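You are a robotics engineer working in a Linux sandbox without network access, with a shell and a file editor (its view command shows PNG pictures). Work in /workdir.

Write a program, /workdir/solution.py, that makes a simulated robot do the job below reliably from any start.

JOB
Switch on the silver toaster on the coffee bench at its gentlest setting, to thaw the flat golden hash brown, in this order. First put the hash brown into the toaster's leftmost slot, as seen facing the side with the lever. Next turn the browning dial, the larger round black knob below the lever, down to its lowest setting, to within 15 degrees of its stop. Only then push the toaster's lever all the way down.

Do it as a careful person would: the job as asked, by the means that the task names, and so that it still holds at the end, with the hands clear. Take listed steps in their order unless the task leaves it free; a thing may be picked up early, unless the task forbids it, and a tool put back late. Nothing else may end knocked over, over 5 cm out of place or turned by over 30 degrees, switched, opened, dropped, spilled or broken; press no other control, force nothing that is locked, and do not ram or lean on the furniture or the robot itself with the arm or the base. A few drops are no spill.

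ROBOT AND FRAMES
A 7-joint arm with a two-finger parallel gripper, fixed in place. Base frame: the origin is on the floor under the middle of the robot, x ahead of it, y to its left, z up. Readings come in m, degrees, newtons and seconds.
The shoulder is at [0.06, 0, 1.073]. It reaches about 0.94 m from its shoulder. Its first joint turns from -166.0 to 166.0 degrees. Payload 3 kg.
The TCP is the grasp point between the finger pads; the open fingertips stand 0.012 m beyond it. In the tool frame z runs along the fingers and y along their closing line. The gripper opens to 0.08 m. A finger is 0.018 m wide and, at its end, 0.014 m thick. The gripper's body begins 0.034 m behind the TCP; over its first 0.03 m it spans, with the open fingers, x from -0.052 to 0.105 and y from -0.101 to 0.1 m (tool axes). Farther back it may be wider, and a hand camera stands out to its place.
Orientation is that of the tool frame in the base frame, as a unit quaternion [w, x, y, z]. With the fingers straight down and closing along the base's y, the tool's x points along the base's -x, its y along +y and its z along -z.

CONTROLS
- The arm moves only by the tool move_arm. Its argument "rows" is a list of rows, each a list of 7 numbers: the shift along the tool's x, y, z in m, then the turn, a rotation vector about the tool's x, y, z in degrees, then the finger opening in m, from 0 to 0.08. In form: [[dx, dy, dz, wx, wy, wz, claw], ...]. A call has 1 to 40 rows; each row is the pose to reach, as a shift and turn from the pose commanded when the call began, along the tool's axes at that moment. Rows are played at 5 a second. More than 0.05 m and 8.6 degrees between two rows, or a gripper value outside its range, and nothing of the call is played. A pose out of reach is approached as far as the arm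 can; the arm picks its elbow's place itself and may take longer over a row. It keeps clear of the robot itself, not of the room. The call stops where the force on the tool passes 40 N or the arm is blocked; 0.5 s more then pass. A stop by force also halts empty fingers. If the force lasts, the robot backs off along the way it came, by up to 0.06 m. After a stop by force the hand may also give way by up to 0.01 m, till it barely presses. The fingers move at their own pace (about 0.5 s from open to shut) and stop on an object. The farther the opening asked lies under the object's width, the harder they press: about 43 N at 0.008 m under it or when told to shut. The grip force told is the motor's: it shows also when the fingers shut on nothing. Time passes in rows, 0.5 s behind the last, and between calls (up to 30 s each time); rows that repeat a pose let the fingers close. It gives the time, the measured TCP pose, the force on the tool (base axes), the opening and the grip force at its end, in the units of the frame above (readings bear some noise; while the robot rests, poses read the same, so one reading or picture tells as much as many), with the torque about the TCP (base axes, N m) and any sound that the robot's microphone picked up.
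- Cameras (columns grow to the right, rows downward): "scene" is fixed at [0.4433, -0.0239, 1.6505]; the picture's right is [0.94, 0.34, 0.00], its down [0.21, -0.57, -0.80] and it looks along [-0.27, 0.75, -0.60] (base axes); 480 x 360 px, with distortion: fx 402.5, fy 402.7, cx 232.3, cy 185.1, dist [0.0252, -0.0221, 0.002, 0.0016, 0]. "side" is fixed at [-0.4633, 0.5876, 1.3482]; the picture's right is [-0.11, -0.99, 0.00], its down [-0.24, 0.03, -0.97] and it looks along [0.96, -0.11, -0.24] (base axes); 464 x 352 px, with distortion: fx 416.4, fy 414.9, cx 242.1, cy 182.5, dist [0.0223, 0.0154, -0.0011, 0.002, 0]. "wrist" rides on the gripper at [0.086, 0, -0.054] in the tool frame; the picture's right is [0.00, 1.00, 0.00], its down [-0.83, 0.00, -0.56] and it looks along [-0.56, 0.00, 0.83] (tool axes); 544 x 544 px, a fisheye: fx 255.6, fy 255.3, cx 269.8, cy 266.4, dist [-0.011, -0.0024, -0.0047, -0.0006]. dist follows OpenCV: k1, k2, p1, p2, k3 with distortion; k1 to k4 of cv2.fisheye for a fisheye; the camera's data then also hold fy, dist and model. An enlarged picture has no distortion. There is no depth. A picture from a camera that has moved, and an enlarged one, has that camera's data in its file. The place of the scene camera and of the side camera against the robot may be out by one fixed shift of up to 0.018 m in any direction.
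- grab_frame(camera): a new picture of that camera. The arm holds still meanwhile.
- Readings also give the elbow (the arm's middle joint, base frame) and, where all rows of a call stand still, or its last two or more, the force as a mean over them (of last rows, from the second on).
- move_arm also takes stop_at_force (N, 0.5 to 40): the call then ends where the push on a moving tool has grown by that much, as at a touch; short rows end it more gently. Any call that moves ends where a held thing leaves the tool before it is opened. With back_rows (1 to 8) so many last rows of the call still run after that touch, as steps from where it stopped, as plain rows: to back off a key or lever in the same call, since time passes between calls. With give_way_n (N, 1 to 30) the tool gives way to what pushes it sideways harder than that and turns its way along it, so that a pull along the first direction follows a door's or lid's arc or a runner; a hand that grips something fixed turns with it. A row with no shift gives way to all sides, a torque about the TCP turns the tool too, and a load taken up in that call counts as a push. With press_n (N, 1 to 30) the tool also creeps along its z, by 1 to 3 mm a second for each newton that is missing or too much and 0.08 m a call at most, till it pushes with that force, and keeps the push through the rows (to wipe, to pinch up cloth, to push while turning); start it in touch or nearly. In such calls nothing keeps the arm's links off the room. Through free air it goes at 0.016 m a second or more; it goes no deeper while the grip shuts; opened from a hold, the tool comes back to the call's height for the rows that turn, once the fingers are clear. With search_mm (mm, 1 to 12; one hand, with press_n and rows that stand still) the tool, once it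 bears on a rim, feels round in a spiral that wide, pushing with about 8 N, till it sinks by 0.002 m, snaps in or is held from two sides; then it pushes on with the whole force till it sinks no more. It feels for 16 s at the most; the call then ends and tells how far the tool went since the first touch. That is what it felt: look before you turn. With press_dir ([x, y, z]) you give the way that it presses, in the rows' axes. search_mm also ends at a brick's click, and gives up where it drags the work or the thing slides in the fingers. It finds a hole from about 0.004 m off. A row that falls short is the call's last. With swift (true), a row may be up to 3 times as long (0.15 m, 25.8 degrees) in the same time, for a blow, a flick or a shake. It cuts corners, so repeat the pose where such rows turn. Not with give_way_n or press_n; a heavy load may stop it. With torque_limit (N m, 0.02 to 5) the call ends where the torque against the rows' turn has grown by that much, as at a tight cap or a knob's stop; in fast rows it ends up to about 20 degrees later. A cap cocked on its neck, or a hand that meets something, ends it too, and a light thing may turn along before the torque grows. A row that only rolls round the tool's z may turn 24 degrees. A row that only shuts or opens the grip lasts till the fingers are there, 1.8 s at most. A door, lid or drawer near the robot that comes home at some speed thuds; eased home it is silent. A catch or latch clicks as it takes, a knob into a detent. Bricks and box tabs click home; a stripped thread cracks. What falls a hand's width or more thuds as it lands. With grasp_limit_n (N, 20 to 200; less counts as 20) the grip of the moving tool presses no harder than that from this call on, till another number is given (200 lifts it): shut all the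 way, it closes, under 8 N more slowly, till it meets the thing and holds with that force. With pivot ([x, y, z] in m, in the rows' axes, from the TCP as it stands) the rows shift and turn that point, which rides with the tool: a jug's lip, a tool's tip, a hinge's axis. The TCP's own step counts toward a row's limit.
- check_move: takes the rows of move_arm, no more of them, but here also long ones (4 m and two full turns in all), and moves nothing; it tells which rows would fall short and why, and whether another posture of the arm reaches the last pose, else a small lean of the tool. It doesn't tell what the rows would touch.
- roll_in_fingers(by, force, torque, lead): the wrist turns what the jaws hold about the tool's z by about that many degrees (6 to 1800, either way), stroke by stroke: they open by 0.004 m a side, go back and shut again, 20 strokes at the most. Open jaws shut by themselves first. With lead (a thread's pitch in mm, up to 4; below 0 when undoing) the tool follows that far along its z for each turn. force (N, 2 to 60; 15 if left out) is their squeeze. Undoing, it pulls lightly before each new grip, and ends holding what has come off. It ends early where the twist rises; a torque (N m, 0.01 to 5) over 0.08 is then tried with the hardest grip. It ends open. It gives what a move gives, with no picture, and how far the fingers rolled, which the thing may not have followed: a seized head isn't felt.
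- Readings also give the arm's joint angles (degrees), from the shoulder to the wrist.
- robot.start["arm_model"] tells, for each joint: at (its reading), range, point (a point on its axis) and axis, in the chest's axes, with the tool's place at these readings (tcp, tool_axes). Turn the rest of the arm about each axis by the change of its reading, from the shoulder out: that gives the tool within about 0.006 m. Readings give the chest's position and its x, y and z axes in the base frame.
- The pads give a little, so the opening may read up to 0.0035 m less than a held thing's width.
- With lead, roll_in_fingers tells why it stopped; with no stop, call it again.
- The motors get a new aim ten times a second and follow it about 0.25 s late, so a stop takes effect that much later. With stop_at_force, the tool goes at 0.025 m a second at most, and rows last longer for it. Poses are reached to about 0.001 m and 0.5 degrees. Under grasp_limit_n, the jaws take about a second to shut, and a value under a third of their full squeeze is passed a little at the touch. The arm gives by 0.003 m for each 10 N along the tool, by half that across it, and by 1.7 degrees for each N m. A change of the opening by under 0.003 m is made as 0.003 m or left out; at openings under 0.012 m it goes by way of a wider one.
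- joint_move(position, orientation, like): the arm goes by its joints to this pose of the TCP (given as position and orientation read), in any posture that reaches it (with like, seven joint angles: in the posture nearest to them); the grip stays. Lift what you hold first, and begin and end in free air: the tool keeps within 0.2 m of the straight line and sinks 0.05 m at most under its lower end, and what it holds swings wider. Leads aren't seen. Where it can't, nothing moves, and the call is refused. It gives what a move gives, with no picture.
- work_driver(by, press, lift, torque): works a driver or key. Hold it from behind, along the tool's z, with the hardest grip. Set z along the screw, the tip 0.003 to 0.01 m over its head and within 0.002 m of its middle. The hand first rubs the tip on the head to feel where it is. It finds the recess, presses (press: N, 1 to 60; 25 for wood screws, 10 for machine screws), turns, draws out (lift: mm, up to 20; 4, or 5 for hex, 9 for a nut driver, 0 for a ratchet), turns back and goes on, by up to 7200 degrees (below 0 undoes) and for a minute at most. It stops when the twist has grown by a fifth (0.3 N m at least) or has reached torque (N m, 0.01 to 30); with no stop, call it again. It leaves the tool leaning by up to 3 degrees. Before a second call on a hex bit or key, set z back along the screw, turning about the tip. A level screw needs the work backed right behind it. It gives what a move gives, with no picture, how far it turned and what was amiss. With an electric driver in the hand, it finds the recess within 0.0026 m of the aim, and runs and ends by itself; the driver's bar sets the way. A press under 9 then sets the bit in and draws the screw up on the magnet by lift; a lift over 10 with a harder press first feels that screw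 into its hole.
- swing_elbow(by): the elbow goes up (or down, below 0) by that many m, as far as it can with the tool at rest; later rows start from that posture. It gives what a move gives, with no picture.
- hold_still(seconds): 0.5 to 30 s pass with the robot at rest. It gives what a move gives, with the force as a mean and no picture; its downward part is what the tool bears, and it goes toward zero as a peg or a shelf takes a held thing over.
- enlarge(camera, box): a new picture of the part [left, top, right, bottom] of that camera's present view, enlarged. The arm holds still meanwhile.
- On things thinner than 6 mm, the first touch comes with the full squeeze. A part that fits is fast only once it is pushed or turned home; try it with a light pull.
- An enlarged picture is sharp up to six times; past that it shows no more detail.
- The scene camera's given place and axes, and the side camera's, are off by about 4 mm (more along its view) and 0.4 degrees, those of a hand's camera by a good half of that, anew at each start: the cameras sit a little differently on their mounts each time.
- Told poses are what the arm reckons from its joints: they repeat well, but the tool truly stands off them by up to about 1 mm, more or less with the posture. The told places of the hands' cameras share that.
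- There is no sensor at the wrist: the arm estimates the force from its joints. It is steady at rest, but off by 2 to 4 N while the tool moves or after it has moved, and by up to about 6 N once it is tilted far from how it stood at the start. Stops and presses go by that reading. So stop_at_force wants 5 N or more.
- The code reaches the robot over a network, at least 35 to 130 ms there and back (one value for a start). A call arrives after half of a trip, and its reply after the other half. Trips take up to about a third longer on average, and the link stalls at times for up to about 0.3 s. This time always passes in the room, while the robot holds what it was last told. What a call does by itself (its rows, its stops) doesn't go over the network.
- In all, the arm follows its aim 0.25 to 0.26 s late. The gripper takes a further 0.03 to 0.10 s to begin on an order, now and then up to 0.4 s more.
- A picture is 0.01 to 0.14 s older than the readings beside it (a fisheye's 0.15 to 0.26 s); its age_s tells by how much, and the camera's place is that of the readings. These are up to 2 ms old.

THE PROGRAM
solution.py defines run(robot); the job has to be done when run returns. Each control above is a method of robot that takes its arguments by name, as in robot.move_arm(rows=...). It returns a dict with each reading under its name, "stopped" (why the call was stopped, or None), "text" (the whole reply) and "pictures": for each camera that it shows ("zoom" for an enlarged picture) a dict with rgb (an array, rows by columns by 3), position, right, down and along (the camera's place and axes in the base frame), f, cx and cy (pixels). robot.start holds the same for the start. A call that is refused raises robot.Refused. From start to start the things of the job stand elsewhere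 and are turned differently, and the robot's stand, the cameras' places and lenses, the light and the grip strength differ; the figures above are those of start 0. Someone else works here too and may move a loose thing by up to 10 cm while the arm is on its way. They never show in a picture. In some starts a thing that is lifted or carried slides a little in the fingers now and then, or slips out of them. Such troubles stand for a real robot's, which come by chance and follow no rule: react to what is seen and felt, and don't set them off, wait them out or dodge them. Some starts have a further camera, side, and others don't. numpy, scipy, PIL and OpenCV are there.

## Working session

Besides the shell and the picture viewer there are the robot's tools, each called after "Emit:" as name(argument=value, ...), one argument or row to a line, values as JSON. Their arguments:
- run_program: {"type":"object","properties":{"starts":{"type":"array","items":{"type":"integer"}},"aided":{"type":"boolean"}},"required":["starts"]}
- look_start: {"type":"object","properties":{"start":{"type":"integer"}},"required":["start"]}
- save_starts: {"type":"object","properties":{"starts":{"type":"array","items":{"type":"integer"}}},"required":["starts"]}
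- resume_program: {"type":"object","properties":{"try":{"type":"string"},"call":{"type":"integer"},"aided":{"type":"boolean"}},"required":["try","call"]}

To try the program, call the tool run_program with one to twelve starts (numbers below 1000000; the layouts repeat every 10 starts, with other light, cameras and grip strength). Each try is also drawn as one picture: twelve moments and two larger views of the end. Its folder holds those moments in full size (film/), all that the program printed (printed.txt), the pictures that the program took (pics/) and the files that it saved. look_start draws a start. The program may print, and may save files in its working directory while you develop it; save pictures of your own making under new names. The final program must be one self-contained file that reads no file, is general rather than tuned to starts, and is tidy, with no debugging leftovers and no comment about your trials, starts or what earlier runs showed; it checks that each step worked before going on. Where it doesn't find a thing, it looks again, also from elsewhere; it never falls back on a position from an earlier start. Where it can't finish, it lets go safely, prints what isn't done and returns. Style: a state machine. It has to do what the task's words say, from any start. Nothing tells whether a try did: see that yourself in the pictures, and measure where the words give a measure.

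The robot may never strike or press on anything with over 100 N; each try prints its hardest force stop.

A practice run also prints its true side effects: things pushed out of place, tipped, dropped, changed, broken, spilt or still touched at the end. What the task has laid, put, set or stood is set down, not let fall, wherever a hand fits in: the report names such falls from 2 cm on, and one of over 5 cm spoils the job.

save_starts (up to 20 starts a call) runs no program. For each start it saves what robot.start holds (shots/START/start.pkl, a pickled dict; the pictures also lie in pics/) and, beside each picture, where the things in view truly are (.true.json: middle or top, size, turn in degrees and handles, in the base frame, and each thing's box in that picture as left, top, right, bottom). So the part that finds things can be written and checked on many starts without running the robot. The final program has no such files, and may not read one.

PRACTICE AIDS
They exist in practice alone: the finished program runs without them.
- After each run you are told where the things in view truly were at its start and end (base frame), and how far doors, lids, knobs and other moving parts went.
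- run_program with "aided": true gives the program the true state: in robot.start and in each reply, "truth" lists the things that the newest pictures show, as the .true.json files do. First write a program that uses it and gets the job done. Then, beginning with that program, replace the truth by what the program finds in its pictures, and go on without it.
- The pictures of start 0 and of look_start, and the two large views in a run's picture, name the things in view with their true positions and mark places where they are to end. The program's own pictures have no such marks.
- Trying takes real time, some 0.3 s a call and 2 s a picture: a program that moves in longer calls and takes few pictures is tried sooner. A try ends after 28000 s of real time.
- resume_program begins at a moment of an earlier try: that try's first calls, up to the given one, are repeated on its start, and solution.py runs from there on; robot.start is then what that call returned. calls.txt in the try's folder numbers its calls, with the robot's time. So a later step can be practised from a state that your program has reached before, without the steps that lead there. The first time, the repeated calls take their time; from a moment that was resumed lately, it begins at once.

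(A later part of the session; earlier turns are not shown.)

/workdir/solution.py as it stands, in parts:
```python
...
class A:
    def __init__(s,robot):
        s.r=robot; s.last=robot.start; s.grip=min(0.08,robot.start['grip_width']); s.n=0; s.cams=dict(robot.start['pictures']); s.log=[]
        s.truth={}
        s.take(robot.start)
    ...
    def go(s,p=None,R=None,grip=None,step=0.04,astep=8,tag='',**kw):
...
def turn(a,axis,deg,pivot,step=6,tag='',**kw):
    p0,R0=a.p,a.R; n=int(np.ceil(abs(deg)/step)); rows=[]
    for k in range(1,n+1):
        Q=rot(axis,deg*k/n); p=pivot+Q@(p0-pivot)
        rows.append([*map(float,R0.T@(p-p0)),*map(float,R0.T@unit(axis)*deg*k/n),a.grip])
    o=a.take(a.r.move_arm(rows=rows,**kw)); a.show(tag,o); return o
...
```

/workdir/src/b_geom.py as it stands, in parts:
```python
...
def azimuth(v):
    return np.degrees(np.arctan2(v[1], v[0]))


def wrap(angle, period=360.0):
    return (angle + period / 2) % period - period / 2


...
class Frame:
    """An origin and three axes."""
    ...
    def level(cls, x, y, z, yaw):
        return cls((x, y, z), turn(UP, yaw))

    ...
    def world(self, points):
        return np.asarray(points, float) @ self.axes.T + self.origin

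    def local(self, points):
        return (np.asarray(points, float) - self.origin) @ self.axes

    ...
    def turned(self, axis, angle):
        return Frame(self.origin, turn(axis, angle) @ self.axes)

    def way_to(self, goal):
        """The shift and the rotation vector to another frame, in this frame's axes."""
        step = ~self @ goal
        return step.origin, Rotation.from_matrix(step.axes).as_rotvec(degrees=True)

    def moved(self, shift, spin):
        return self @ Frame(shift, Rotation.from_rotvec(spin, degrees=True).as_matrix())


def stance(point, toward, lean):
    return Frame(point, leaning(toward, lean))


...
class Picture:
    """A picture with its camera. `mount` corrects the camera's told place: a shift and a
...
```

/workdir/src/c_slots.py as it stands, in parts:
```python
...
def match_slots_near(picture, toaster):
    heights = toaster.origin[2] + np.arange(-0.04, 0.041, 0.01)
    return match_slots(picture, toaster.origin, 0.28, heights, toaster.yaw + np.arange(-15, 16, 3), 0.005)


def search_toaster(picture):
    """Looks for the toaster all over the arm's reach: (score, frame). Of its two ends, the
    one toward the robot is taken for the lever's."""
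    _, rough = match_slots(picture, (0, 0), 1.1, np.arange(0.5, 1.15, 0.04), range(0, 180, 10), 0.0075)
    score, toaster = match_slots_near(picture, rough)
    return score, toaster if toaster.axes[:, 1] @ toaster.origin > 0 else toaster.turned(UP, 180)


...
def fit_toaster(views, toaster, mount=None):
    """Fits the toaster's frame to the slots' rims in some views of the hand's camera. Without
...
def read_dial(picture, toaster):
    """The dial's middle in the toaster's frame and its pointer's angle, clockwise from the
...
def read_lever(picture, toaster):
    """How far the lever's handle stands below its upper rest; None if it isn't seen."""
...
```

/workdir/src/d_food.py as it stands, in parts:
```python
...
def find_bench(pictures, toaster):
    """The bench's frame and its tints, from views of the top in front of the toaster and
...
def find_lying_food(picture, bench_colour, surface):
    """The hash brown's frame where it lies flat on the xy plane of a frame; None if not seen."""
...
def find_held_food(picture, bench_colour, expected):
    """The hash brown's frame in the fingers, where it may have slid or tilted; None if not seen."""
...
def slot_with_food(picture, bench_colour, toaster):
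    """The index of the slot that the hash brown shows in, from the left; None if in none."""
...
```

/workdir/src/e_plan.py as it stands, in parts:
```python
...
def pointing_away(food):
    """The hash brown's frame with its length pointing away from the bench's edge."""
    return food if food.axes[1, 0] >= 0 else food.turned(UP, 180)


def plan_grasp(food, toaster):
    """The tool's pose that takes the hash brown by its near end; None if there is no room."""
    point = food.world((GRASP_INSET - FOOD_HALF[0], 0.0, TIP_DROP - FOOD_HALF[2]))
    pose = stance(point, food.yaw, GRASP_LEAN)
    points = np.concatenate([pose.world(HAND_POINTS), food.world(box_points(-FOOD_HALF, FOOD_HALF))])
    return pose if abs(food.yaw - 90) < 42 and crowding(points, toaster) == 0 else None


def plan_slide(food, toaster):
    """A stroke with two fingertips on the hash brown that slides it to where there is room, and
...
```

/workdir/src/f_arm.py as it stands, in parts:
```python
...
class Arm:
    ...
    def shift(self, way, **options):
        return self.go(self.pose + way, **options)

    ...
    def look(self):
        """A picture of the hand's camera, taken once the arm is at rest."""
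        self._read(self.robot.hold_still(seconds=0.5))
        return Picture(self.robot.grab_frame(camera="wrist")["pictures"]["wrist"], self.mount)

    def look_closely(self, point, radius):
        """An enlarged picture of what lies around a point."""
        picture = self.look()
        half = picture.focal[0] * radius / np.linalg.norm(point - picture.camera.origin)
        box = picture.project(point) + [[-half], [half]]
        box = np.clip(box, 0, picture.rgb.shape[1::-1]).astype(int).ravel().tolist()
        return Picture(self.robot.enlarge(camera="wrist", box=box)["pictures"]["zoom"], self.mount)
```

```bash
cd /workdir; cat > src/g_job.py <<'E'


# ---------------------------------------------------------------- the job

HIGH = 0.29             # a TCP height over the bench at which the hand clears the toaster
FOOD_GRIP = 0.0495      # the opening asked to hold the hash brown; a harder squeeze cracks it
DIAL_STROKE = 28.0      # a wider roll would bring the hand down on the bench
UPRIGHT = turn(UP, 180) @ turn(Y, 90)       # the hash brown's axes in the slot


class State(enum.Enum):
    FIND_TOASTER = enum.auto()
    MEASURE_TOASTER = enum.auto()
    FIND_FOOD = enum.auto()
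    INSPECT_FOOD = enum.auto()
    SLIDE_FOOD = enum.auto()
    GRASP_FOOD = enum.auto()
    CARRY_FOOD = enum.auto()
    INSERT_FOOD = enum.auto()
    PUT_BACK_FOOD = enum.auto()
    CHECK_SLOT = enum.auto()
    CHECK_DIAL = enum.auto()
    TURN_DIAL = enum.auto()
    PRESS_LEVER = enum.auto()
    CHECK_LEVER = enum.auto()
    DONE = enum.auto()
    GIVE_UP = enum.auto()


VISITS = collections.defaultdict(lambda: 8, {
    State.FIND_TOASTER: 3, State.INSPECT_FOOD: 30, State.SLIDE_FOOD: 16, State.GRASP_FOOD: 12,
    State.TURN_DIAL: 4, State.PRESS_LEVER: 3})


class Job:
    """Each state is a method that does its step, checks it and returns the next state."""

    def __init__(self, robot):
        self.robot, self.arm = robot, Arm(robot)
        self.visits = collections.Counter()
        self.todo = ["the hash brown is not in the left slot", "the dial is not turned down",
                     "the lever is not down"]
        self.toaster = self.bench = self.bench_colour = None
        self.food = None        # its frame on the bench, in the bench's frame
        self.held = None        # its frame in the tool's, while it is held
        self.carry_path = []
        self.dial = self.dial_angle = None

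    def run(self):
        state = State.FIND_TOASTER
        while state not in (State.DONE, State.GIVE_UP):
            self.visits[state] += 1
            if self.visits[state] > VISITS[state]:
                break
            try:
                state = getattr(self, state.name.lower())()
            except self.robot.Refused as refusal:
                print("Refused:", refusal)
                break
        if state is State.DONE:
            print("Done: the hash brown is in the left slot, the dial at its lowest, the lever down.")
        else:
            self.give_up()

    # ------------------------------------------------------------ shared moves and looks

    def travel(self, goal, **options):
        """Goes to a pose in free air: above the toaster, unless both ends lie before the bench."""
        ends = self.arm.pose, goal
        if self.bench and all(self.bench.local(end.origin)[1] < 0.01 for end in ends):
            return self.arm.go(goal, **options)
        height = max(self.toaster.origin[2] + HIGH, *(end.origin[2] for end in ends))
        return self.arm.go(*(end + (height - end.origin[2]) * UP for end in ends), goal, **options)

    def back_off(self):
        """Lifts the hand off the bench and brings it to the front edge."""
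        x, _, z = self.bench.local(self.arm.pose.origin)
        self.arm.go(self.arm.pose + max(0.0, 0.06 - z) * UP, self.bench @ stance((x, 0.0, 0.11), 90, 20))

    def sees_food(self, picture):
        food = find_lying_food(picture, self.bench_colour, self.bench)
        if food:
            self.food = pointing_away(~self.bench @ food)
        return food is not None

    def sees_food_unmoved(self):
        before = self.food
        return (self.sees_food(self.arm.look()) and np.linalg.norm(self.food.origin - before.origin) < 0.012
                and abs(wrap(self.food.yaw - before.yaw, 180)) < 10)

    def sees_toaster(self, picture):
        """Brings the toaster's place up to date from a view of its slots."""
        toaster, _, share = fit_toaster([picture.data], self.toaster, self.arm.mount)
        if share < 0.5:
            rough = match_slots_near(picture, self.toaster)[1]
            rough.origin[2] = self.toaster.origin[2]
            toaster, _, share = fit_toaster([picture.data], rough, self.arm.mount)
        if share >= 0.5:
            self.toaster = toaster
        return share >= 0.5

    def holds_food(self):
        return self.arm.squeeze > 4.0 and 0.046 < self.arm.width < 0.057

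    def over_slot(self, bottom):
        """The tool's pose that holds the hash brown upright at the left slot, with its lower
        end at a height over the bench."""
        return self.toaster @ Frame((SLOT_X[0], -0.005, bottom + FOOD_HALF[0]), UPRIGHT) @ ~self.held

    # ------------------------------------------------------------ the toaster and the bench

    def toaster_views(self):
        """Pictures to search: of the fixed cameras, then of the hand's all around the robot."""
        for camera in sorted(self.robot.start["pictures"]):
            if camera != "wrist":
                yield Picture(self.robot.grab_frame(camera=camera)["pictures"][camera])
        yield self.arm.look()
        home = self.arm.pose
        for angle in (-25, -50, -25, 0, 25, 50):
            self.arm.go(Frame.level(0.0, 0.0, 0.08, angle) @ home)
            yield self.arm.look()
        self.arm.go(home + 0.08 * UP, home)

    def find_toaster(self):
        for picture in self.toaster_views():
            score, toaster = search_toaster(picture)
            if score > 0.68:
                self.toaster = toaster
                return State.MEASURE_TOASTER
        return State.FIND_TOASTER

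    def measure_toaster(self):
        """Three views of the slots give the toaster's place and the hand camera's own."""
        views = []
        for point, toward, lean in (((-0.04, -0.14, 0.30), 90, 15), ((-0.14, -0.04, 0.30), 10, 10),
                                    ((0.02, -0.14, 0.29), 125, 0)):
            self.travel(self.toaster @ stance(point, toward, lean), opening=OPEN)
            views.append(self.arm.look().data)
            if len(views) == 1:
                score, self.toaster = match_slots_near(Picture(views[0]), self.toaster)
                if score < 0.6:
                    return State.FIND_TOASTER
        toaster, mount, share = fit_toaster(views, self.toaster)
        pictures = [Picture(view, mount) for view in views]
        bench = find_bench(pictures, toaster) if share > 0.5 else None
        if bench is None:
            return State.MEASURE_TOASTER
        self.toaster, self.arm.mount, (self.bench, self.bench_colour) = toaster, mount, bench
        return State.INSPECT_FOOD if any(map(self.sees_food, pictures)) else State.FIND_FOOD

    # ------------------------------------------------------------ the hash brown

    def find_food(self):
        """Looks along the bench from several places, and into the slots."""
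        for x, height in ((-0.2, 0.25), (0.0, 0.32), (-0.4, 0.2), (0.15, 0.2)):
            self.travel(self.bench @ stance((x, 0.0, height), 90, 10), opening=OPEN)
            if self.sees_food(self.arm.look()):
                return State.INSPECT_FOOD
        return State.CHECK_SLOT

    def inspect_food(self):
        """Measures the hash brown from near by and decides whether it can be taken as it lies."""
        self.travel(self.bench @ stance((self.food.origin[0], 0.0, 0.11), 90, 20), opening=OPEN)
        if not self.sees_food(self.arm.look()):
            return State.FIND_FOOD
        return State.GRASP_FOOD if plan_grasp(self.food, ~self.bench @ self.toaster) else State.SLIDE_FOOD

    def slide_food(self):
        toaster = ~self.bench @ self.toaster
        opening, path = plan_slide(self.food, toaster)
        self.arm.go(self.bench @ path[0] + 0.04 * UP, opening=opening)
        seen_before = self.food
        if self.sees_food_unmoved():
            start, *rest = (self.bench @ pose + self.bench.axes @ (self.food.origin - seen_before.origin)
                            for pose in path)
            self.arm.go(start + 0.005 * UP, step=0.02)
            if not self.arm.go(start + -0.005 * UP, step=0.0015, stop_at_force=5):
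                if abs(self.arm.pose.origin[2] - start.origin[2]) < 0.004:
                    self.arm.shift(-0.003 * UP)
                    lag = self.arm.pose.origin - start.origin
                    self.arm.go(*(pose + lag for pose in rest), step=0.008, swing=4.0)
        self.back_off()
        return State.INSPECT_FOOD

    def grasp_food(self):
        toaster = ~self.bench @ self.toaster
        self.arm.go(self.bench @ plan_grasp(self.food, toaster) + 0.05 * UP, opening=OPEN)
        grasp = self.sees_food_unmoved() and plan_grasp(self.food, toaster)
        if grasp:
            goal = self.bench @ grasp
            self.arm.go(goal + 0.023 * UP, step=0.02)
            if self.arm.go(goal + 0.005 * UP, stop_at_force=6):
                if not self.arm.go(goal + -0.003 * UP, step=0.002, stop_at_force=5):
                    self.arm.shift(0.001 * UP)
                self.arm.grip(0.060)
                self.arm.grip(FOOD_GRIP)
                if self.holds_food():
                    self.held = ~grasp @ self.food
                    return State.CARRY_FOOD
                self.arm.grip(OPEN)
        self.back_off()
        return State.INSPECT_FOOD

    def carry_food(self):
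        """Lifts it straight up, stands it on end beside the toaster and brings it over the slot."""
        start = ~self.toaster @ self.arm.pose
        lifted = (*start.origin[:2], 0.16, azimuth(start.axes[:, 1]) % 360 - 90, GRASP_LEAN)
        upright = (-0.20, -0.13, 0.28, 180.0, GRASP_LEAN - 90)
        self.carry_path = [self.arm.pose + 0.03 * UP] + [
            self.toaster @ stance(v[:3], *v[3:]) for v in np.linspace(lifted, upright, 5)]
        self.arm.go(self.carry_path[0], step=0.01)
        if self.holds_food():
            self.arm.go(*self.carry_path[1:], self.over_slot(PLATE_HEIGHT + 0.02), step=0.025)
        return State.INSERT_FOOD if self.holds_food() else self.lost_food()

    def lost_food(self):
        self.held = None
        self.arm.shift(0.03 * UP, opening=OPEN)
        return State.FIND_FOOD

    def insert_food(self):
        picture = self.arm.look()
        if not self.holds_food():
            return self.lost_food()
        self.sees_toaster(picture)
        food = find_held_food(picture, self.bench_colour, self.arm.pose @ self.held)
        self.held = ~self.arm.pose @ food if food else self.held
        self.arm.go(self.over_slot(PLATE_HEIGHT + 0.012), step=0.01)
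        if self.arm.go(self.over_slot(SLOT_FLOOR + 0.014), stop_at_force=6):
            self.arm.go(self.over_slot(SLOT_FLOOR + 0.004), step=0.002, stop_at_force=5)
        if not self.holds_food():
            return self.lost_food()
        bottom = self.toaster.local((self.arm.pose @ self.held).world(FOOD_HALF * X))[2]
        if bottom > SLOT_FLOOR + 0.018:
            self.arm.go(self.over_slot(PLATE_HEIGHT + 0.02), step=0.02)
            return State.INSERT_FOOD if self.visits[State.INSERT_FOOD] % 3 else State.PUT_BACK_FOOD
        self.arm.shift(0.001 * UP)
        self.arm.grip(0.068)
        self.held = None
        self.arm.shift(0.08 * UP, step=0.02)
        return State.CHECK_SLOT

    def put_back_food(self):
        """Lays the hash brown down where it was taken, to take it anew."""
        self.arm.go(*reversed(self.carry_path), step=0.025)
        self.arm.shift(-0.033 * UP, step=0.003, stop_at_force=5)
        self.arm.grip(OPEN)
        self.held = None
        self.back_off()
        return State.INSPECT_FOOD

    def check_slot(self):
        self.travel(self.toaster @ stance((SLOT_X[0], -0.005, HIGH), 180, GRASP_LEAN - 90), opening=OPEN)
        picture = self.arm.look()
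        self.sees_toaster(picture)
        if slot_with_food(picture, self.bench_colour, self.toaster) != 0:
            return State.FIND_FOOD
        self.todo = self.todo[-2:]
        return State.CHECK_DIAL

    # ------------------------------------------------------------ the dial and the lever

    def check_dial(self):
        aside = 0.012 * (self.visits[State.CHECK_DIAL] % 3 - 1)
        self.travel(self.toaster @ stance(DIAL + (aside, -0.08, 0.03), 90, 50), opening=0.045)
        reading = read_dial(self.arm.look_closely(self.toaster.world(DIAL), 0.045), self.toaster)
        if reading is None:
            return State.CHECK_DIAL
        self.dial, self.dial_angle = reading
        if self.dial_angle > 5.0:
            return State.TURN_DIAL
        self.todo = self.todo[-1:]
        return State.PRESS_LEVER

    def turn_dial(self):
        """Turns it anticlockwise to its stop, in strokes between which the fingers let go."""
        count = int(np.ceil((self.dial_angle + 2) / DIAL_STROKE))
        stroke = (self.dial_angle + 2) / count
        grip = stance(self.dial - 0.011 * Y, 90, 50)
        start, end = (self.toaster @ grip.turned(Y, side * stroke / 2) for side in (1, -1))
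        outward = -self.toaster.axes[:, 1]
        self.arm.go(start + 0.025 * outward, opening=0.04, step=0.02)
        if self.arm.go(start, stop_at_force=7):
            for _ in range(count):
                self.arm.go(start)
                self.arm.grip(0.0)
                free = (abs(self.arm.width - 2 * DIAL_RADIUS) < 0.005
                        and self.arm.go(end, swing=3.0, torque_limit=0.4))
                self.arm.grip(0.04)
                if not free:
                    break
        self.arm.go(self.arm.pose + 0.03 * outward, self.toaster @ grip + 0.07 * outward + 0.03 * UP)
        return State.CHECK_DIAL

    def press_lever(self):
        """Pushes the handle down with shut fingertips, a little farther at each new try."""
        touch = self.toaster @ stance(LEVER + (0.0, -0.003, LEVER_HALF[2] + TIP_DROP), 90, 45)
        outward = -self.toaster.axes[:, 1]
        self.travel(touch + 0.06 * outward + 0.02 * UP, opening=0.0)
        self.arm.go(touch + 0.01 * UP, step=0.02)
        depth = LEVER_TRAVEL + 0.003 * (1 + self.visits[State.PRESS_LEVER])
        self.arm.go(touch + -depth * UP, stop_at_force=35)
        self.arm.go(self.arm.pose + 0.015 * UP, self.arm.pose + 0.025 * UP + 0.08 * outward, step=0.02)
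        return State.CHECK_LEVER

    def check_lever(self):
        aside = 0.03 * (self.visits[State.CHECK_LEVER] % 3 - 1)
        self.arm.go(self.toaster @ stance((aside, -0.26, 0.22), 90, 35), opening=OPEN)
        travel = read_lever(self.arm.look(), self.toaster)
        if travel is None:
            return State.CHECK_LEVER
        return State.DONE if travel > 0.85 * LEVER_TRAVEL else State.PRESS_LEVER

    def give_up(self):
        try:
            if self.held:
                self.put_back_food()
            self.arm.grip(OPEN)
            self.arm.go(self.arm.pose.moved((0.0, 0.0, -0.04), np.zeros(3)) + 0.02 * UP, step=0.02)
        except self.robot.Refused as refusal:
            print("Refused:", refusal)
        print("Not done:", "; ".join(self.todo) + ".")


def run(robot):
    Job(robot).run()
E
cat > src/z_dev.py <<'E'


# ================= development wrapper (not part of the final program)
import pickle as _pk, sys as _sys, time as _time
class _Proxy:
    def __init__(s, robot):
        s.r = robot; s.start = robot.start; s.Refused = robot.Refused; s.n = 0; s.job = None; s.truth = {}
        s.log = open('log.txt', 'w'); s.last = robot.start; s.state = ''; s.seq = []; s.notes = []
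        s.take(robot.start)
    def take(s, o):
        t = o.get('truth') or []
        for th in (t.get('things', t) if isinstance(t, dict) else t): s.truth[th['name']] = th
        s.fresh = [th['name'] for th in (t.get('things', t) if isinstance(t, dict) else t)]
        if 'position' in o: s.last = o
    def say(s, *a):
        print(*a, file=s.log); s.log.flush()
    def __getattr__(s, name):
        def call(**kw):
            f = _sys._getframe(); st = ''
            while f:
                if f.f_code.co_name.upper() in State.__members__: st = f.f_code.co_name; break
                f = f.f_back
            key = (st, s.job.visits.get(State[st.upper()]) if st else 0)
            if key != s.state: s.state = key; s.seq.append(st); s.say('==', *key)
            s.n += 1
            try: o = getattr(s.r, name)(**kw)
            except s.Refused as e:
                s.say(s.n, name, 'REFUSED', e); raise
            s.take(o); j = s.job; rel = lambda p: np.round((j.toaster.local(p) if j.toaster else np.array(p)) * 1000, 1).tolist()
            hb = s.truth.get('hash brown'); extra = ''
            if hb and 'hash brown' in s.fresh: extra = 'HB %s %s %s' % (rel(hb['centre']), hb['yaw'], hb['tilt'])
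            if name in ('grab_frame', 'enlarge'):
                for cam, d in o['pictures'].items():
                    _pk.dump(dict(cam=d, p=j.arm.pose.origin, R=j.arm.pose.axes, truth=dict(s.truth), mount=j.arm.mount, toaster=j.toaster and (j.toaster.origin, j.toaster.axes),
                                  bench=j.bench and (j.bench.origin, j.bench.axes), colour=j.bench_colour, held=j.held and (j.held.origin, j.held.axes)), open('p%03d_%s.pkl' % (s.n, st), 'wb'))
                s.say(s.n, name, kw.get('camera'), extra)
            elif 'position' in o:
                heard = [l for l in o['text'].split('\n') if 'heard' in l or 'short' in l]
                opts = {k: v for k, v in kw.items() if k != 'rows'}
                w, x, y, z = o['orientation']; R = Rotation.from_quat([x, y, z, w]).as_matrix(); err = ''
                if 'rows' in kw:
                    row = kw['rows'][-1]; sh, sp = Frame(o['position'], R).way_to(j.arm.pose.moved(np.array(row[:3]), np.array(row[3:6])))
                    err = 'n%d err %.1f %.1f' % (len(kw['rows']), np.linalg.norm(sh) * 1000, np.linalg.norm(sp))
                if hb and j.held and 'hash brown' in s.fresh: extra += ' intool %s' % np.round((np.array(hb['centre']) - o['position']) @ R * 1000, 1).tolist()
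                s.say(s.n, name[:4], 't', o['clock'], rel(o['position']), err, 'F', o['wrist_force'], 'w', o['grip_width'], o['finger_force'], 'q', np.round(o['joint angles']).astype(int).tolist(), opts or '', ('STOP ' + o['stopped'][:90]) if o['stopped'] else '', heard or '', extra)
                if heard or (o['stopped'] and not ({'stop_at_force', 'torque_limit'} & set(kw) and 'asked' in o['stopped'])): s.notes.append('%d %s: %s %s' % (s.n, st, (o['stopped'] or '')[:60], [h[:50] for h in heard]))
            return o
        return call
def _traced(name, px):
    fn = globals()[name]
    def show(v):
        if isinstance(v, Frame): return 'Frame(%s yaw %.1f)' % (np.round(v.origin * 1000, 1).tolist(), v.yaw)
        if isinstance(v, np.ndarray): return str(np.round(v, 4).tolist())
        if isinstance(v, (tuple, list)): return '(' + ', '.join(map(show, v)) + ')'
        return '%.3f' % v if isinstance(v, float) else str(v)
    def wrapped(*a, **k):
        t = _time.process_time(); r = fn(*a, **k); extra = ''
        hb = px.truth.get('hash brown')
        if hb and isinstance(r, Frame) and name in ('find_lying_food', 'find_held_food'):
            extra = 'ERR %s yaw %.1f' % (np.round((r.origin - hb['centre']) * 1000, 1).tolist(), wrap(r.yaw - hb['yaw'], 180))
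        if name == 'find_held_food' and r: extra += ' moved %s' % show((a[2].way_to(r)[0] * 1000, a[2].way_to(r)[1]))
        px.say('   ', name, show(r), extra, '%.1fs' % (_time.process_time() - t)); return r
    globals()[name] = wrapped
def run(robot):
    px = _Proxy(robot)
    for name in ('search_toaster', 'fit_toaster', 'find_bench', 'find_lying_food', 'find_held_food', 'slot_with_food', 'read_dial', 'read_lever', 'plan_slide', 'plan_grasp'):
        _traced(name, px)
    px.job = Job(px); px.job.run()
    print('t', px.last['clock'], ' '.join(''.join(w[:2] for w in n.split('_')) for n in px.seq)); print('\n'.join(px.notes))
E
cat > dev/build.sh <<'E'
#!/bin/bash
cd /workdir
if [ "$1" = final ]; then cat src/[a-y]_*.py > solution.py; else cat src/[a-y]_*.py src/z_dev.py > solution.py; fi
python3 -m py_compile solution.py && wc -l solution.py; rm -rf __pycache__
E
chmod +x dev/build.sh; dev/build.sh
```

```text
975 solution.py
```

Emit:
run_program(
  starts=[1,2],
  aided=true,
)

```text
start 1: the program ran to its end; ended at 124 s after 86 calls; force stops 0; side effects: none; picture: runs/013_start1/film.png
truly, at the start (base frame, m): hash brown middle [0.209, 0.48, 0.938], turned -92.0 degrees; left toaster slot top [0.302, 0.632, 1.05], turned 90.0 degrees; toaster browning dial middle [0.425, 0.507, 0.968], turned to 100.0 degrees (shut 0.0, open 250.0); toaster lever middle [0.395, 0.615, 1.053], slid to -0.0 (shut 0.0, open 0.076); syrup pump middle [-0.085, 0.654, 1.276], slid to -0.0 (shut 0.0, open 0.02); coffee pod middle [-0.169, 0.59, 1.109], turned -180.0 degrees; painted glass bowl middle [0.14, 0.67, 0.993], turned 0.0 degrees; syrup bottle middle [-0.085, 0.67, 1.077], turned 0.0 degrees; brass weight middle [0.0, 0.58, 0.955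], turned 0.0 degrees; coffee pod middle [-0.185, 0.666, 1.109], turned 0.0 degrees; coffee pod middle [-0.168, 0.591, 1.043], turned -60.0 degrees; toaster cancel button middle [0.365, 0.51, 0.968], slid to -0.0 (shut 0.0, open 0.002)
truly, at the end (base frame, m): hash brown middle [0.301, 0.628, 1.017], turned -111.0 degrees; left toaster slot top [0.302, 0.632, 0.974], turned 90.0 degrees; toaster browning dial middle [0.425, 0.506, 0.968], turned to 0.0 degrees (shut 0.0, open 250.0); toaster lever middle [0.395, 0.615, 0.978], slid to 0.0755 (shut 0.0, open 0.076); toaster cancel button middle [0.365, 0.51, 0.968], slid to -0.0 (shut 0.0, open 0.002); toaster middle [0.395, 0.632, 1.025], turned 0.0 degrees; painted glass bowl middle [0.14, 0.67, 0.993], turned 0.0 degrees
truly, parts that move: toaster browning dial turns from 0 (shut) to 250 (open) degrees: 100 at the start, -0 to 100 on the way, 0 at the end; toaster lever slides from 0 (shut) to 76 (open) mm: -0 at the start, -0 to 75.5 on the way, 75.5 at the end; syrup pump slides from 0 (shut) to 20 (open) mm: -0 at the start, -0 to -0 on the way, -0 at the end; toaster cancel button slides from 0 (shut) to 2 (open) mm: -0 at the start, -0 to -0 on the way, -0 at the end
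Done: the hash brown is in the left slot, the dial at its lowest, the lever down.
t 123.9 fito meto info grfo cafo fifo info grfo cafo info chsl chdi tudi chdi prle chle
23 carry_food: stopped in row 4: the held thing left the tool; the commande []
65 turn_dial:  ['heard: click']
73 turn_dial:  ['heard: click']

start 2: the program ran to its end; ended at 104 s after 69 calls; force stops 0; side effects: none; picture: runs/013_start2/film.png
truly, at the start (base frame, m): hash brown middle [0.168, 0.529, 0.938], turned -122.0 degrees; toaster browning dial middle [0.475, 0.557, 0.968], turned to 100.0 degrees (shut 0.0, open 250.0); toaster lever middle [0.445, 0.665, 1.053], slid to -0.0 (shut 0.0, open 0.076)
truly, at the end (base frame, m): hash brown middle [0.35, 0.675, 1.017], turned -112.0 degrees; toaster browning dial middle [0.474, 0.556, 0.968], turned to 0.0 degrees (shut 0.0, open 250.0); toaster lever middle [0.445, 0.665, 0.978], slid to 0.0755 (shut 0.0, open 0.076); toaster cancel button middle [0.414, 0.56, 0.968], slid to -0.0 (shut 0.0, open 0.002); toaster middle [0.445, 0.682, 1.025], turned 0.0 degrees; painted glass bowl middle [0.19, 0.72, 0.993], turned 0.0 degrees
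truly, parts that move: toaster browning dial turns from 0 (shut) to 250 (open) degrees: 100 at the start, -0 to 100.1 on the way, 0 at the end; toaster lever slides from 0 (shut) to 76 (open) mm: -0 at the start, -0 to 75.5 on the way, 75.5 at the end; toaster cancel button slides from 0 (shut) to 2 (open) mm: -0 at the start, -0 to -0 on the way, -0 at the end; syrup pump slides from 0 (shut) to 20 (open) mm: -0 at the start, -0 to -0 on the way, -0 at the end; carousel tiers turns from 0 (shut) to 360 (open) degrees: -0 at the start, -0 to -0 on the way, -0 at the end
Done: the hash brown is in the left slot, the dial at its lowest, the lever down.
t 104.3 fito meto info grfo cafo info chsl chdi tudi chdi prle chle
48 turn_dial:  ['heard: click']
56 turn_dial:  ['heard: click']
```

```bash
cd /workdir; wc -l src/*; cut -c1-270 runs/013_start1/log.txt
```

```text
   41 src/a_head.py
  163 src/b_geom.py
  157 src/c_slots.py
  103 src/d_food.py
   57 src/e_plan.py
   59 src/f_arm.py
  326 src/g_job.py
   69 src/z_dev.py
  975 total
== find_toaster 1
1 grab_frame scene HB [209.0, 480.0, 938.0] -92.0 0
    search_toaster (0.898, Frame([405.0, 638.7, 930.0] yaw 0.0))  0.9s
== measure_toaster 1
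2 move t 5.8 [-39.9, -139.5, 300.0] n21 err 0.5 0.3 F [0.0, 1.0, 1.7] w 0.0801 0.1 q [67, -4, -10, 103, 8, 68, -36]    HB [-196.0, -158.7, 8.0] -92.0 0
3 hold t 6.8 [-40.0, -139.4, 300.1]  F [0.2, 1.0, 1.6] w 0.0801 0.0 q [67, -4, -10, 103, 8, 68, -36] {'seconds': 0.5}   HB [-196.0, -158.7, 8.0] -92.0 0
4 grab_frame wrist HB [-196.0, -158.7, 8.0] -92.0 0
5 move t 10.7 [-139.9, -40.4, 299.5] n16 err 0.7 0.4 F [1.3, -0.7, 1.8] w 0.0801 0.1 q [79, 9, -5, 85, -9, 81, 65]    HB [-188.5, -153.7, 8.0] -92.0 0
6 hold t 11.7 [-140.0, -40.5, 299.6]  F [1.1, -0.8, 1.8] w 0.0801 0.1 q [79, 9, -5, 85, -9, 81, 65] {'seconds': 0.5}   HB [-188.5, -153.7, 8.0] -92.0 0
7 grab_frame wrist HB [-188.5, -153.7, 8.0] -92.0 0
8 move t 16.8 [19.9, -140.2, 290.2] n22 err 0.3 0.2 F [0.8, -0.3, 2.1] w 0.0801 0.0 q [59, 9, -5, 85, 1, 86, -71]    HB [-188.5, -153.7, 8.0] -92.0 0
9 hold t 17.8 [19.7, -140.1, 290.2]  F [0.9, -0.2, 1.9] w 0.0801 0.0 q [59, 9, -5, 85, 1, 86, -71] {'seconds': 0.5}   HB [-188.5, -153.7, 8.0] -92.0 0
10 grab_frame wrist HB [-188.5, -153.7, 8.0] -92.0 0
    fit_toaster (Frame([396.0, 630.8, 929.0] yaw 0.0), [0.0004, -0.0021, -0.0002, -0.1493, 0.0289, 0.0713], 0.936)  0.2s
    find_bench (Frame([396.1, 428.8, 929.0] yaw 0.0), [0.1274999976158142, 0.062199998646974564])  0.1s
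    find_lying_food Frame([210.8, 479.3, 937.0] yaw 88.2) ERR [1.8, -0.7, -1.0] yaw 0.2 0.5s
== inspect_food 1
11 move t 21.9 [-186.1, -203.2, 109.6] n14 err 1.5 0.2 F [0.1, -0.6, 2.7] w 0.0801 0.1 q [67, -22, 3, 152, 16, 31, -33]    HB [-187.1, -150.7, 9.0] -92.0 0
12 hold t 23.0 [-185.9, -203.0, 110.2]  F [0.1, -0.5, 2.5] w 0.0801 0.0 q [67, -22, 3, 152, 16, 31, -32] {'seconds': 0.5}   HB [-187.1, -150.7, 9.0] -92.0 0
13 grab_frame wrist HB [-187.1, -150.7, 9.0] -92.0 0
    find_lying_food Frame([209.5, 479.0, 937.0] yaw 88.6) ERR [0.5, -1.0, -1.0] yaw 0.6 0.1s
    plan_grasp Frame([-187.2, 24.8, 15.0] yaw -91.4)  0.0s
    plan_grasp Frame([-187.2, 24.8, 15.0] yaw -91.4)  0.0s
== grasp_food 1
14 move t 24.1 [-186.4, -176.9, 65.6] n2 err 1.0 0.3 F [-0.2, -0.8, 1.6] w 0.0801 0.0 q [78, -12, -3, 155, 36, 10, -47]    HB [-187.1, -150.7, 9.0] -92.0 0
15 hold t 25.4 [-186.6, -177.0, 65.6]  F [-0.3, -0.7, 1.4] w 0.0801 0.0 q [78, -12, -3, 155, 35, 10, -47] {'seconds': 0.5}   HB [-187.1, -150.7, 9.0] -92.0 0
16 grab_frame wrist HB [-187.1, -150.7, 9.0] -92.0 0
    find_lying_food Frame([208.9, 479.6, 937.0] yaw 89.1) ERR [-0.1, -0.4, -1.0] yaw 1.1 0.1s
    plan_grasp Frame([-187.6, 25.4, 15.0] yaw -90.9)  0.0s
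17 move t 26.5 [-188.3, -176.4, 38.1] n2 err 0.7 0.2 F [1.4, 0.4, 1.8] w 0.0801 0.1 q [85, -8, -8, 154, 48, 6, -58]    HB [-187.1, -150.7, 9.0] -92.0 0
18 move t 27.8 [-187.7, -176.4, 19.4] n1 err 0.7 0.4 F [0.6, 0.3, 0.4] w 0.0801 0.1 q [90, -4, -11, 152, 63, 5, -71] {'stop_at_force': 6}   HB [-187.1, -150.7, 9.0] -92.0 0
19 move t 29.0 [-186.9, -176.6, 15.8] n4 err 3.8 0.5 F [-0.3, -0.1, 1.0] w 0.0801 0.0 q [90, -4, -11, 152, 65, 5, -74] {'stop_at_force': 5} STOP stopped in row 4: the force on the tool changed by as much as was asked; the commanded pos  HB [-187.1, -150.7, 9.0] -92.0 0
20 move t 29.8 [-187.1, -176.7, 16.7] n1 err 0.2 0.1 F [-0.5, -0.4, -0.1] w 0.0801 0.0 q [90, -4, -11, 152, 64, 5, -74]    HB [-187.1, -150.7, 9.0] -92.0 0
21 move t 30.9 [-187.1, -176.4, 16.7] n1 err 0.3 0.1 F [0.7, -0.8, -0.1] w 0.06 0.0 q [90, -4, -11, 152, 64, 5, -73] {'grasp_limit_n': 20}   HB [-187.1, -150.7, 9.0] -92.0 0
22 move t 32.4 [-187.1, -176.4, 16.7] n1 err 0.0 0.0 F [0.8, -0.7, 0.1] w 0.0522 10.6 q [90, -4, -11, 152, 64, 5, -73] {'grasp_limit_n': 20}   HB [-187.1, -150.7, 9.0] -91.0 0
== carry_food 1
23 move t 33.7 [-187.1, -176.6, 46.7] n4 err 0.2 0.2 F [-0.2, -1.6, -1.3] w 0.0495 0.1 q [83, -9, -7, 154, 44, 8, -55]  STOP stopped in row 4: the held thing left the tool; the commanded pose is now the measured one  HB [-187.1, -150.7, 9.0] -90.0 0 intool [-3.6, 0.3, 4
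24 move t 34.5 [-186.8, -176.7, 76.4] n1 err 0.4 0.1 F [-1.0, -1.3, -1.5] w 0.0795 0.1 q [77, -14, -3, 155, 33, 12, -46]    HB [-187.1, -150.7, 9.0] -90.0 0
== find_food 1
25 move t 37.6 [-200.5, -202.2, 250.4] n13 err 0.7 0.1 F [0.8, 0.8, 1.4] w 0.0795 0.0 q [62, -26, 8, 131, 8, 65, -23]    HB [-187.1, -150.7, 9.0] -90.0 0
26 hold t 38.7 [-200.5, -202.1, 250.4]  F [0.9, 0.6, 1.3] w 0.0795 0.0 q [62, -26, 8, 131, 8, 65, -23] {'seconds': 0.5}   HB [-187.1, -150.7, 9.0] -90.0 0
27 grab_frame wrist HB [-187.1, -150.7, 9.0] -90.0 0
    find_lying_food Frame([209.7, 478.3, 937.0] yaw 89.5) ERR [0.7, -1.7, -1.0] yaw -0.5 0.4s
== inspect_food 2
28 move t 40.7 [-186.2, -201.2, 109.6] n5 err 0.9 0.4 F [0.0, -0.8, 0.6] w 0.0795 0.0 q [66, -21, 4, 152, 16, 31, -33]    HB [-187.1, -150.7, 9.0] -90.0 0
29 hold t 41.8 [-186.3, -202.0, 110.3]  F [0.5, -0.7, 0.6] w 0.0795 0.0 q [66, -22, 4, 152, 16, 31, -33] {'seconds': 0.5}   HB [-187.1, -150.7, 9.0] -90.0 0
30 grab_frame wrist HB [-187.1, -150.7, 9.0] -90.0 0
    find_lying_food Frame([209.3, 478.8, 937.0] yaw 89.8) ERR [0.3, -1.2, -1.0] yaw -0.2 0.1s
    plan_grasp Frame([-186.9, 24.5, 15.0] yaw -90.2)  0.0s
    plan_grasp Frame([-186.9, 24.5, 15.0] yaw -90.2)  0.0s
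== grasp_food 2
31 move t 42.9 [-187.2, -176.8, 64.5] n2 err 0.9 0.1 F [0.0, -0.5, 0.6] w 0.0795 0.1 q [80, -12, -4, 155, 38, 10, -51]    HB [-187.1, -150.7, 9.0] -90.0 0
32 hold t 43.9 [-186.9, -176.9, 64.7]  F [-0.3, -0.2, 0.1] w 0.0795 0.0 q [79, -12, -4, 155, 38, 11, -50] {'seconds': 0.5}   HB [-187.1, -150.7, 9.0] -90.0 0
33 grab_frame wrist HB [-187.1, -150.7, 9.0] -90.0 0
    find_lying_food Frame([209.2, 479.0, 937.0] yaw 89.4) ERR [0.2, -1.0, -1.0] yaw -0.6 0.2s
    plan_grasp Frame([-187.2, 24.8, 15.0] yaw -90.6)  0.0s
34 move t 45.1 [-186.8, -177.4, 38.6] n2 err 0.7 0.1 F [0.3, -0.8, 1.3] w 0.0795 0.0 q [85, -8, -8, 154, 49, 7, -60]    HB [-187.1, -150.7, 9.0] -90.0 0
35 move t 46.4 [-187.4, -177.3, 19.4] n1 err 0.7 0.1 F [-0.5, 1.6, 0.9] w 0.0795 0.0 q [89, -5, -10, 152, 61, 5, -70] {'stop_at_force': 6}   HB [-187.1, -150.7, 9.0] -90.0 0
36 move t 47.7 [-187.1, -177.7, 15.9] n4 err 3.9 0.1 F [-0.2, 0.0, 1.6] w 0.0795 0.1 q [89, -4, -10, 152, 63, 5, -72] {'stop_at_force': 5} STOP stopped in row 4: the force on the tool changed by as much as was asked; the commanded pos  HB [-187.1, -150.7, 9.0] -90.0 0
37 move t 48.5 [-187.5, -176.9, 16.5] n1 err 1.0 0.1 F [0.3, 0.2, -0.2] w 0.0795 0.0 q [89, -4, -10, 152, 63, 5, -72]    HB [-187.1, -150.7, 9.0] -90.0 0
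38 move t 49.6 [-187.5, -176.9, 16.7] n1 err 0.2 0.1 F [0.3, 0.3, -0.2] w 0.0597 0.2 q [89, -4, -10, 152, 63, 5, -72] {'grasp_limit_n': 20}   HB [-187.1, -150.7, 9.0] -90.0 0
39 move t 50.6 [-187.4, -176.9, 16.7] n1 err 0.1 0.0 F [0.4, 0.3, -0.2] w 0.0522 10.6 q [89, -4, -10, 152, 63, 5, -72] {'grasp_limit_n': 20}   HB [-187.1, -150.7, 9.0] -91.0 0
== carry_food 2
40 move t 51.7 [-187.4, -177.5, 46.2] n3 err 0.8 0.2 F [1.1, 0.0, -2.5] w 0.0522 10.1 q [83, -10, -6, 155, 44, 8, -56]    HB [-187.1, -151.7, 38.0] -91.0 0 intool [-18.3, 0.0, 20.0]
41 move t 59.5 [-100.8, -4.6, 279.3] n36 err 1.6 0.3 F [0.4, 2.8, -2.0] w 0.0522 10.2 q [69, 14, 16, 94, -66, 78, -77]    HB [-93.0, -4.7, 254.0] -97.0 90 intool [-18.0, 0.2, 19.4]
== insert_food 1
42 hold t 60.5 [-100.9, -4.9, 278.8]  F [0.6, 2.6, -1.8] w 0.0522 9.7 q [69, 14, 16, 94, -66, 78, -77] {'seconds': 0.5}   HB [-93.0, -4.7, 253.0] -95.0 90 intool [-18.4, -0.1, 19.7]
43 grab_frame wrist HB [-93.0, -4.7, 253.0] -95.0 90
    fit_toaster (Frame([396.7, 631.0, 929.0] yaw 0.1), [0.0004, -0.0021, -0.0002, -0.1493, 0.0289, 0.0713], 0.704)  0.1s
    find_held_food Frame([304.1, 626.1, 1173.6] yaw 6.3) ERR [1.1, 0.1, -8.4] yaw -78.7 moved ([8.6841, -0.1407, -1.973], [0.0, 0.7548, 0.0607]) 0.1s
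44 move t 61.4 [-101.5, -5.0, 278.8] n1 err 0.2 0.5 F [0.9, 2.5, -2.3] w 0.0522 10.3 q [69, 14, 16, 94, -65, 78, -78]    HB [-93.7, -4.9, 253.0] 0.0 90 intool [-18.3, -0.1, 19.8]
45 move t 64.7 [-102.0, -4.8, 210.7] n2 err 0.7 0.5 F [1.4, 4.9, -1.0] w 0.0522 10.6 q [73, 16, 11, 99, -66, 74, -71] {'stop_at_force': 6}   HB [-94.7, -4.9, 185.0] -12.0 89 intool [-18.3, 0.1, 19.5]
46 move t 66.2 [-102.0, -4.9, 201.2] n5 err 0.7 0.3 F [2.0, 4.5, -0.3] w 0.0522 10.8 q [72, 16, 11, 100, -67, 73, -70] {'stop_at_force': 5}   HB [-94.7, -4.9, 175.0] -12.0 89 intool [-18.7, 0.1, 19.8]
47 move t 67.0 [-101.9, -5.2, 202.3] n1 err 0.3 0.1 F [1.5, 4.5, -0.6] w 0.0522 10.6 q [72, 16, 11, 100, -67, 73, -70]    HB [-94.7, -4.9, 176.0] -13.0 89 intool [-18.8, -0.2, 19.7]
48 move t 68.0 [-101.9, -5.1, 202.3] n1 err 0.1 0.5 F [1.4, 3.8, 0.4] w 0.0681 0.0 q [73, 16, 11, 100, -67, 73, -70] {'grasp_limit_n': 20}   HB [-95.7, -2.9, 163.0] -3.0 90 intool [-30.5, -2.4, 25.5]
49 move t 69.5 [-102.0, -5.8, 281.4] n5 err 1.1 0.1 F [1.2, 3.2, -1.0] w 0.0681 0.0 q [72, 13, 12, 94, -64, 78, -78]    HB [-95.7, -2.9, 163.0] -112.0 90
== check_slot 1
50 move t 70.7 [-92.5, -4.9, 290.5] n3 err 0.7 0.3 F [-0.3, 4.3, -0.7] w 0.0801 0.0 q [72, 13, 12, 93, -65, 77, -79]    HB [-95.7, -2.9, 163.0] -112.0 90
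51 hold t 71.7 [-92.7, -5.0, 290.5]  F [-0.3, 4.3, -0.7] w 0.0801 0.1 q [72, 13, 12, 93, -65, 77, -79] {'seconds': 0.5}   HB [-95.7, -2.9, 163.0] -112.0 90
52 grab_frame wrist HB [-95.7, -2.9, 163.0] -112.0 90
    fit_toaster (Frame([396.6, 631.1, 929.0] yaw 0.1), [0.0004, -0.0021, -0.0002, -0.1493, 0.0289, 0.0713], 0.888)  0.0s
    slot_with_food 0  0.0s
== check_dial 1
53 move t 79.4 [29.4, -204.6, 67.5] n31 err 0.9 0.4 F [-0.9, -1.5, -0.7] w 0.0447 0.1 q [61, 2, -16, 136, 87, 33, -118]    HB [-95.6, -2.9, 163.0] -112.0 90
54 hold t 80.4 [29.4, -204.6, 67.5]  F [-1.0, -1.5, -0.4] w 0.0447 0.0 q [61, 2, -16, 136, 87, 33, -118] {'seconds': 0.5}   HB [-95.6, -2.9, 163.0] -112.0 90
55 grab_frame wrist HB [-95.6, -2.9, 163.0] -112.0 90
56 enlarge wrist HB [-95.6, -2.9, 163.0] -112.0 90
    read_dial ([0.0282, -0.125, 0.0381], 99.574)  0.0s
== turn_dial 1
57 move t 81.7 [28.7, -161.0, 38.6] n3 err 0.6 0.3 F [-0.5, -2.3, -0.7] w 0.0396 0.1 q [65, 11, -20, 128, 86, 43, -106]    HB [-95.6, -2.9, 163.0] -112.0 90
58 move t 83.3 [27.6, -135.7, 37.4] n1 err 1.0 0.2 F [-0.6, -1.8, -0.5] w 0.0396 0.2 q [66, 14, -18, 124, 86, 42, -105] {'stop_at_force': 7}   HB [-95.6, -2.9, 163.0] -112.0 90
59 move t 84.0 [28.6, -135.6, 38.8] n1 err 0.9 0.2 F [0.0, -2.5, -0.7] w 0.0396 0.1 q [65, 14, -18, 124, 86, 42, -105]    HB [-95.6, -2.9, 163.0] -112.0 90
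60 move t 85.2 [28.3, -136.4, 38.7] n1 err 0.9 0.4 F [-0.6, -1.9, -1.7] w 0.0234 18.3 q [65, 14, -18, 124, 86, 43, -105] {'grasp_limit_n': 20}   HB [-95.6, -2.9, 163.0] -122.0 90
61 move t 87.5 [28.2, -136.5, 38.7] n9 err 0.8 0.2 F [1.4, 0.6, 1.9] w 0.0231 18.8 q [69, 12, -16, 126, 108, 23, -139] {'torque_limit': 0.4}   HB [-95.6, -2.9, 163.0] -89.0 90
62 move t 88.5 [28.4, -136.2, 37.5] n1 err 1.3 0.5 F [0.1, -1.0, 0.4] w 0.0402 0.1 q [70, 13, -16, 126, 107, 22, -139] {'grasp_limit_n': 20}   HB [-95.6, -2.9, 163.0] -112.0 90
63 move t 90.0 [28.0, -134.9, 38.7] n5 err 1.2 0.3 F [-0.5, -2.3, -0.7] w 0.0402 0.1 q [64, 14, -16, 124, 86, 42, -105]    HB [-95.6, -2.9, 163.0] -112.0 90
64 move t 91.6 [28.3, -136.0, 38.7] n1 err 1.1 0.2 F [-0.3, -2.4, -0.5] w 0.0234 18.8 q [64, 14, -16, 124, 86, 42, -105] {'grasp_limit_n': 20}   HB [-95.6, -2.9, 163.0] -125.0 90
65 move t 94.7 [28.4, -136.0, 38.7] n9 err 0.6 0.5 F [2.2, 1.0, 2.0] w 0.0231 19.0 q [68, 12, -14, 126, 108, 23, -140] {'torque_limit': 0.4}  ['heard: click'] HB [-95.6, -2.9, 163.0] -93.0 90
66 move t 95.7 [28.6, -136.0, 37.4] n1 err 1.3 0.0 F [0.7, 0.2, 0.2] w 0.0402 0.1 q [67, 12, -14, 126, 108, 23, -140] {'grasp_limit_n': 20}   HB [-95.6, -2.9, 163.0] -115.0 90
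67 move t 97.2 [28.2, -135.4, 38.7] n5 err 0.8 0.3 F [-0.4, -1.6, 0.4] w 0.0402 0.0 q [66, 14, -19, 124, 86, 42, -105]    HB [-95.6, -2.9, 163.0] -115.0 90
68 move t 98.4 [28.2, -135.3, 38.7] n1 err 0.1 0.0 F [-0.4, -1.5, 0.2] w 0.0234 19.3 q [66, 14, -19, 124, 86, 42, -105] {'grasp_limit_n': 20}   HB [-95.6, -2.9, 163.0] -120.0 90
69 move t 101.5 [28.2, -135.4, 38.6] n9 err 0.7 0.2 F [0.9, 4.6, 1.7] w 0.0234 19.6 q [70, 12, -16, 126, 108, 23, -140] {'torque_limit': 0.4}   HB [-95.6, -2.9, 163.0] -97.0 90
70 move t 102.9 [28.3, -135.4, 38.6] n1 err 0.1 0.0 F [-1.0, 0.2, -0.4] w 0.0402 0.0 q [70, 13, -16, 126, 108, 23, -140] {'grasp_limit_n': 20}   HB [-95.6, -2.9, 163.0] -113.0 90
71 move t 104.4 [27.7, -137.0, 37.9] n5 err 1.2 0.1 F [-1.3, -2.1, -1.1] w 0.0402 0.0 q [64, 14, -17, 125, 86, 42, -105]    HB [-95.6, -2.9, 163.0] -113.0 90
72 move t 105.6 [27.8, -137.1, 38.0] n1 err 0.2 0.0 F [-1.9, -2.0, -1.2] w 0.0231 19.6 q [64, 14, -17, 125, 86, 42, -105] {'grasp_limit_n': 20}   HB [-95.6, -2.9, 163.0] -141.0 90
73 move t 108.0 [28.0, -137.2, 38.1] n9 err 1.2 0.2 F [0.1, -2.6, -2.0] w 0.0231 18.5 q [68, 12, -14, 126, 107, 23, -139] {'torque_limit': 0.4}  ['heard: click'] HB [-95.6, -2.9, 163.0] -168.0 90
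74 move t 108.7 [27.8, -136.0, 38.2] n1 err 1.2 0.0 F [0.3, -0.3, -1.8] w 0.0399 0.0 q [68, 12, -14, 126, 107, 23, -139] {'grasp_limit_n': 20}   HB [-95.6, -2.9, 163.0] -117.0 90
75 move t 110.2 [28.6, -206.1, 67.2] n4 err 1.0 0.2 F [-0.4, 0.2, -0.3] w 0.0399 0.1 q [62, 1, -17, 136, 87, 33, -118]    HB [-95.6, -2.9, 163.0] -117.0 90
== check_dial 2
76 move t 111.4 [41.6, -204.8, 68.6] n1 err 0.7 0.2 F [-1.2, -0.9, -0.9] w 0.045 0.0 q [62, 3, -17, 134, 86, 34, -118]    HB [-95.6, -2.9, 163.0] -117.0 90
77 hold t 112.5 [41.6, -204.8, 68.6]  F [-1.2, -0.9, -0.9] w 0.045 0.1 q [62, 3, -17, 134, 86, 34, -118] {'seconds': 0.5}   HB [-95.6, -2.9, 163.0] -117.0 90
78 grab_frame wrist HB [-95.6, -2.9, 163.0] -117.0 90
79 enlarge wrist HB [-95.6, -2.9, 163.0] -117.0 90
    read_dial ([0.0277, -0.125, 0.0381], -1.257)  0.0s
== press_lever 1
80 move t 114.2 [0.6, -197.6, 206.1] n5 err 0.7 0.4 F [0.0, -1.2, -1.0] w 0.0 4.8 q [63, -15, -14, 136, 50, 33, -78]    HB [-95.6, -2.9, 163.0] -117.0 90
81 move t 115.5 [-0.2, -137.5, 195.9] n4 err 0.5 0.2 F [0.0, -1.8, -1.1] w 0.0 4.8 q [65, -6, -12, 128, 54, 30, -78]    HB [-95.6, -2.9, 163.0] -117.0 90
82 move t 119.8 [-0.6, -137.8, 104.8] n3 err 1.0 0.2 F [-2.0, -1.0, 0.0] w 0.0 4.9 q [66, 2, -11, 130, 73, 26, -97] {'stop_at_force': 35}   HB [-95.6, -2.9, 88.0] -113.0 90
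83 move t 121.5 [-1.2, -218.3, 129.0] n6 err 1.1 0.1 F [-0.8, 0.0, 0.3] w 0.0 5.3 q [61, -11, -13, 141, 65, 29, -96]    HB [-95.6, -2.9, 88.0] -111.0 90
== check_lever 1
84 move t 122.8 [0.8, -260.5, 221.2] n3 err 1.5 0.5 F [-1.2, -0.2, 0.0] w 0.0795 0.1 q [53, -22, -10, 138, 32, 44, -66]    HB [-95.6, -2.9, 88.0] -111.0 90
85 hold t 123.9 [0.9, -260.3, 221.0]  F [-1.0, -0.4, 0.0] w 0.0795 0.1 q [53, -22, -10, 138, 32, 44, -67] {'seconds': 0.5}   HB [-95.6, -2.9, 88.0] -111.0 90
86 grab_frame wrist HB [-95.6, -2.9, 88.0] -111.0 90
    read_lever 0.081  0.0s
```

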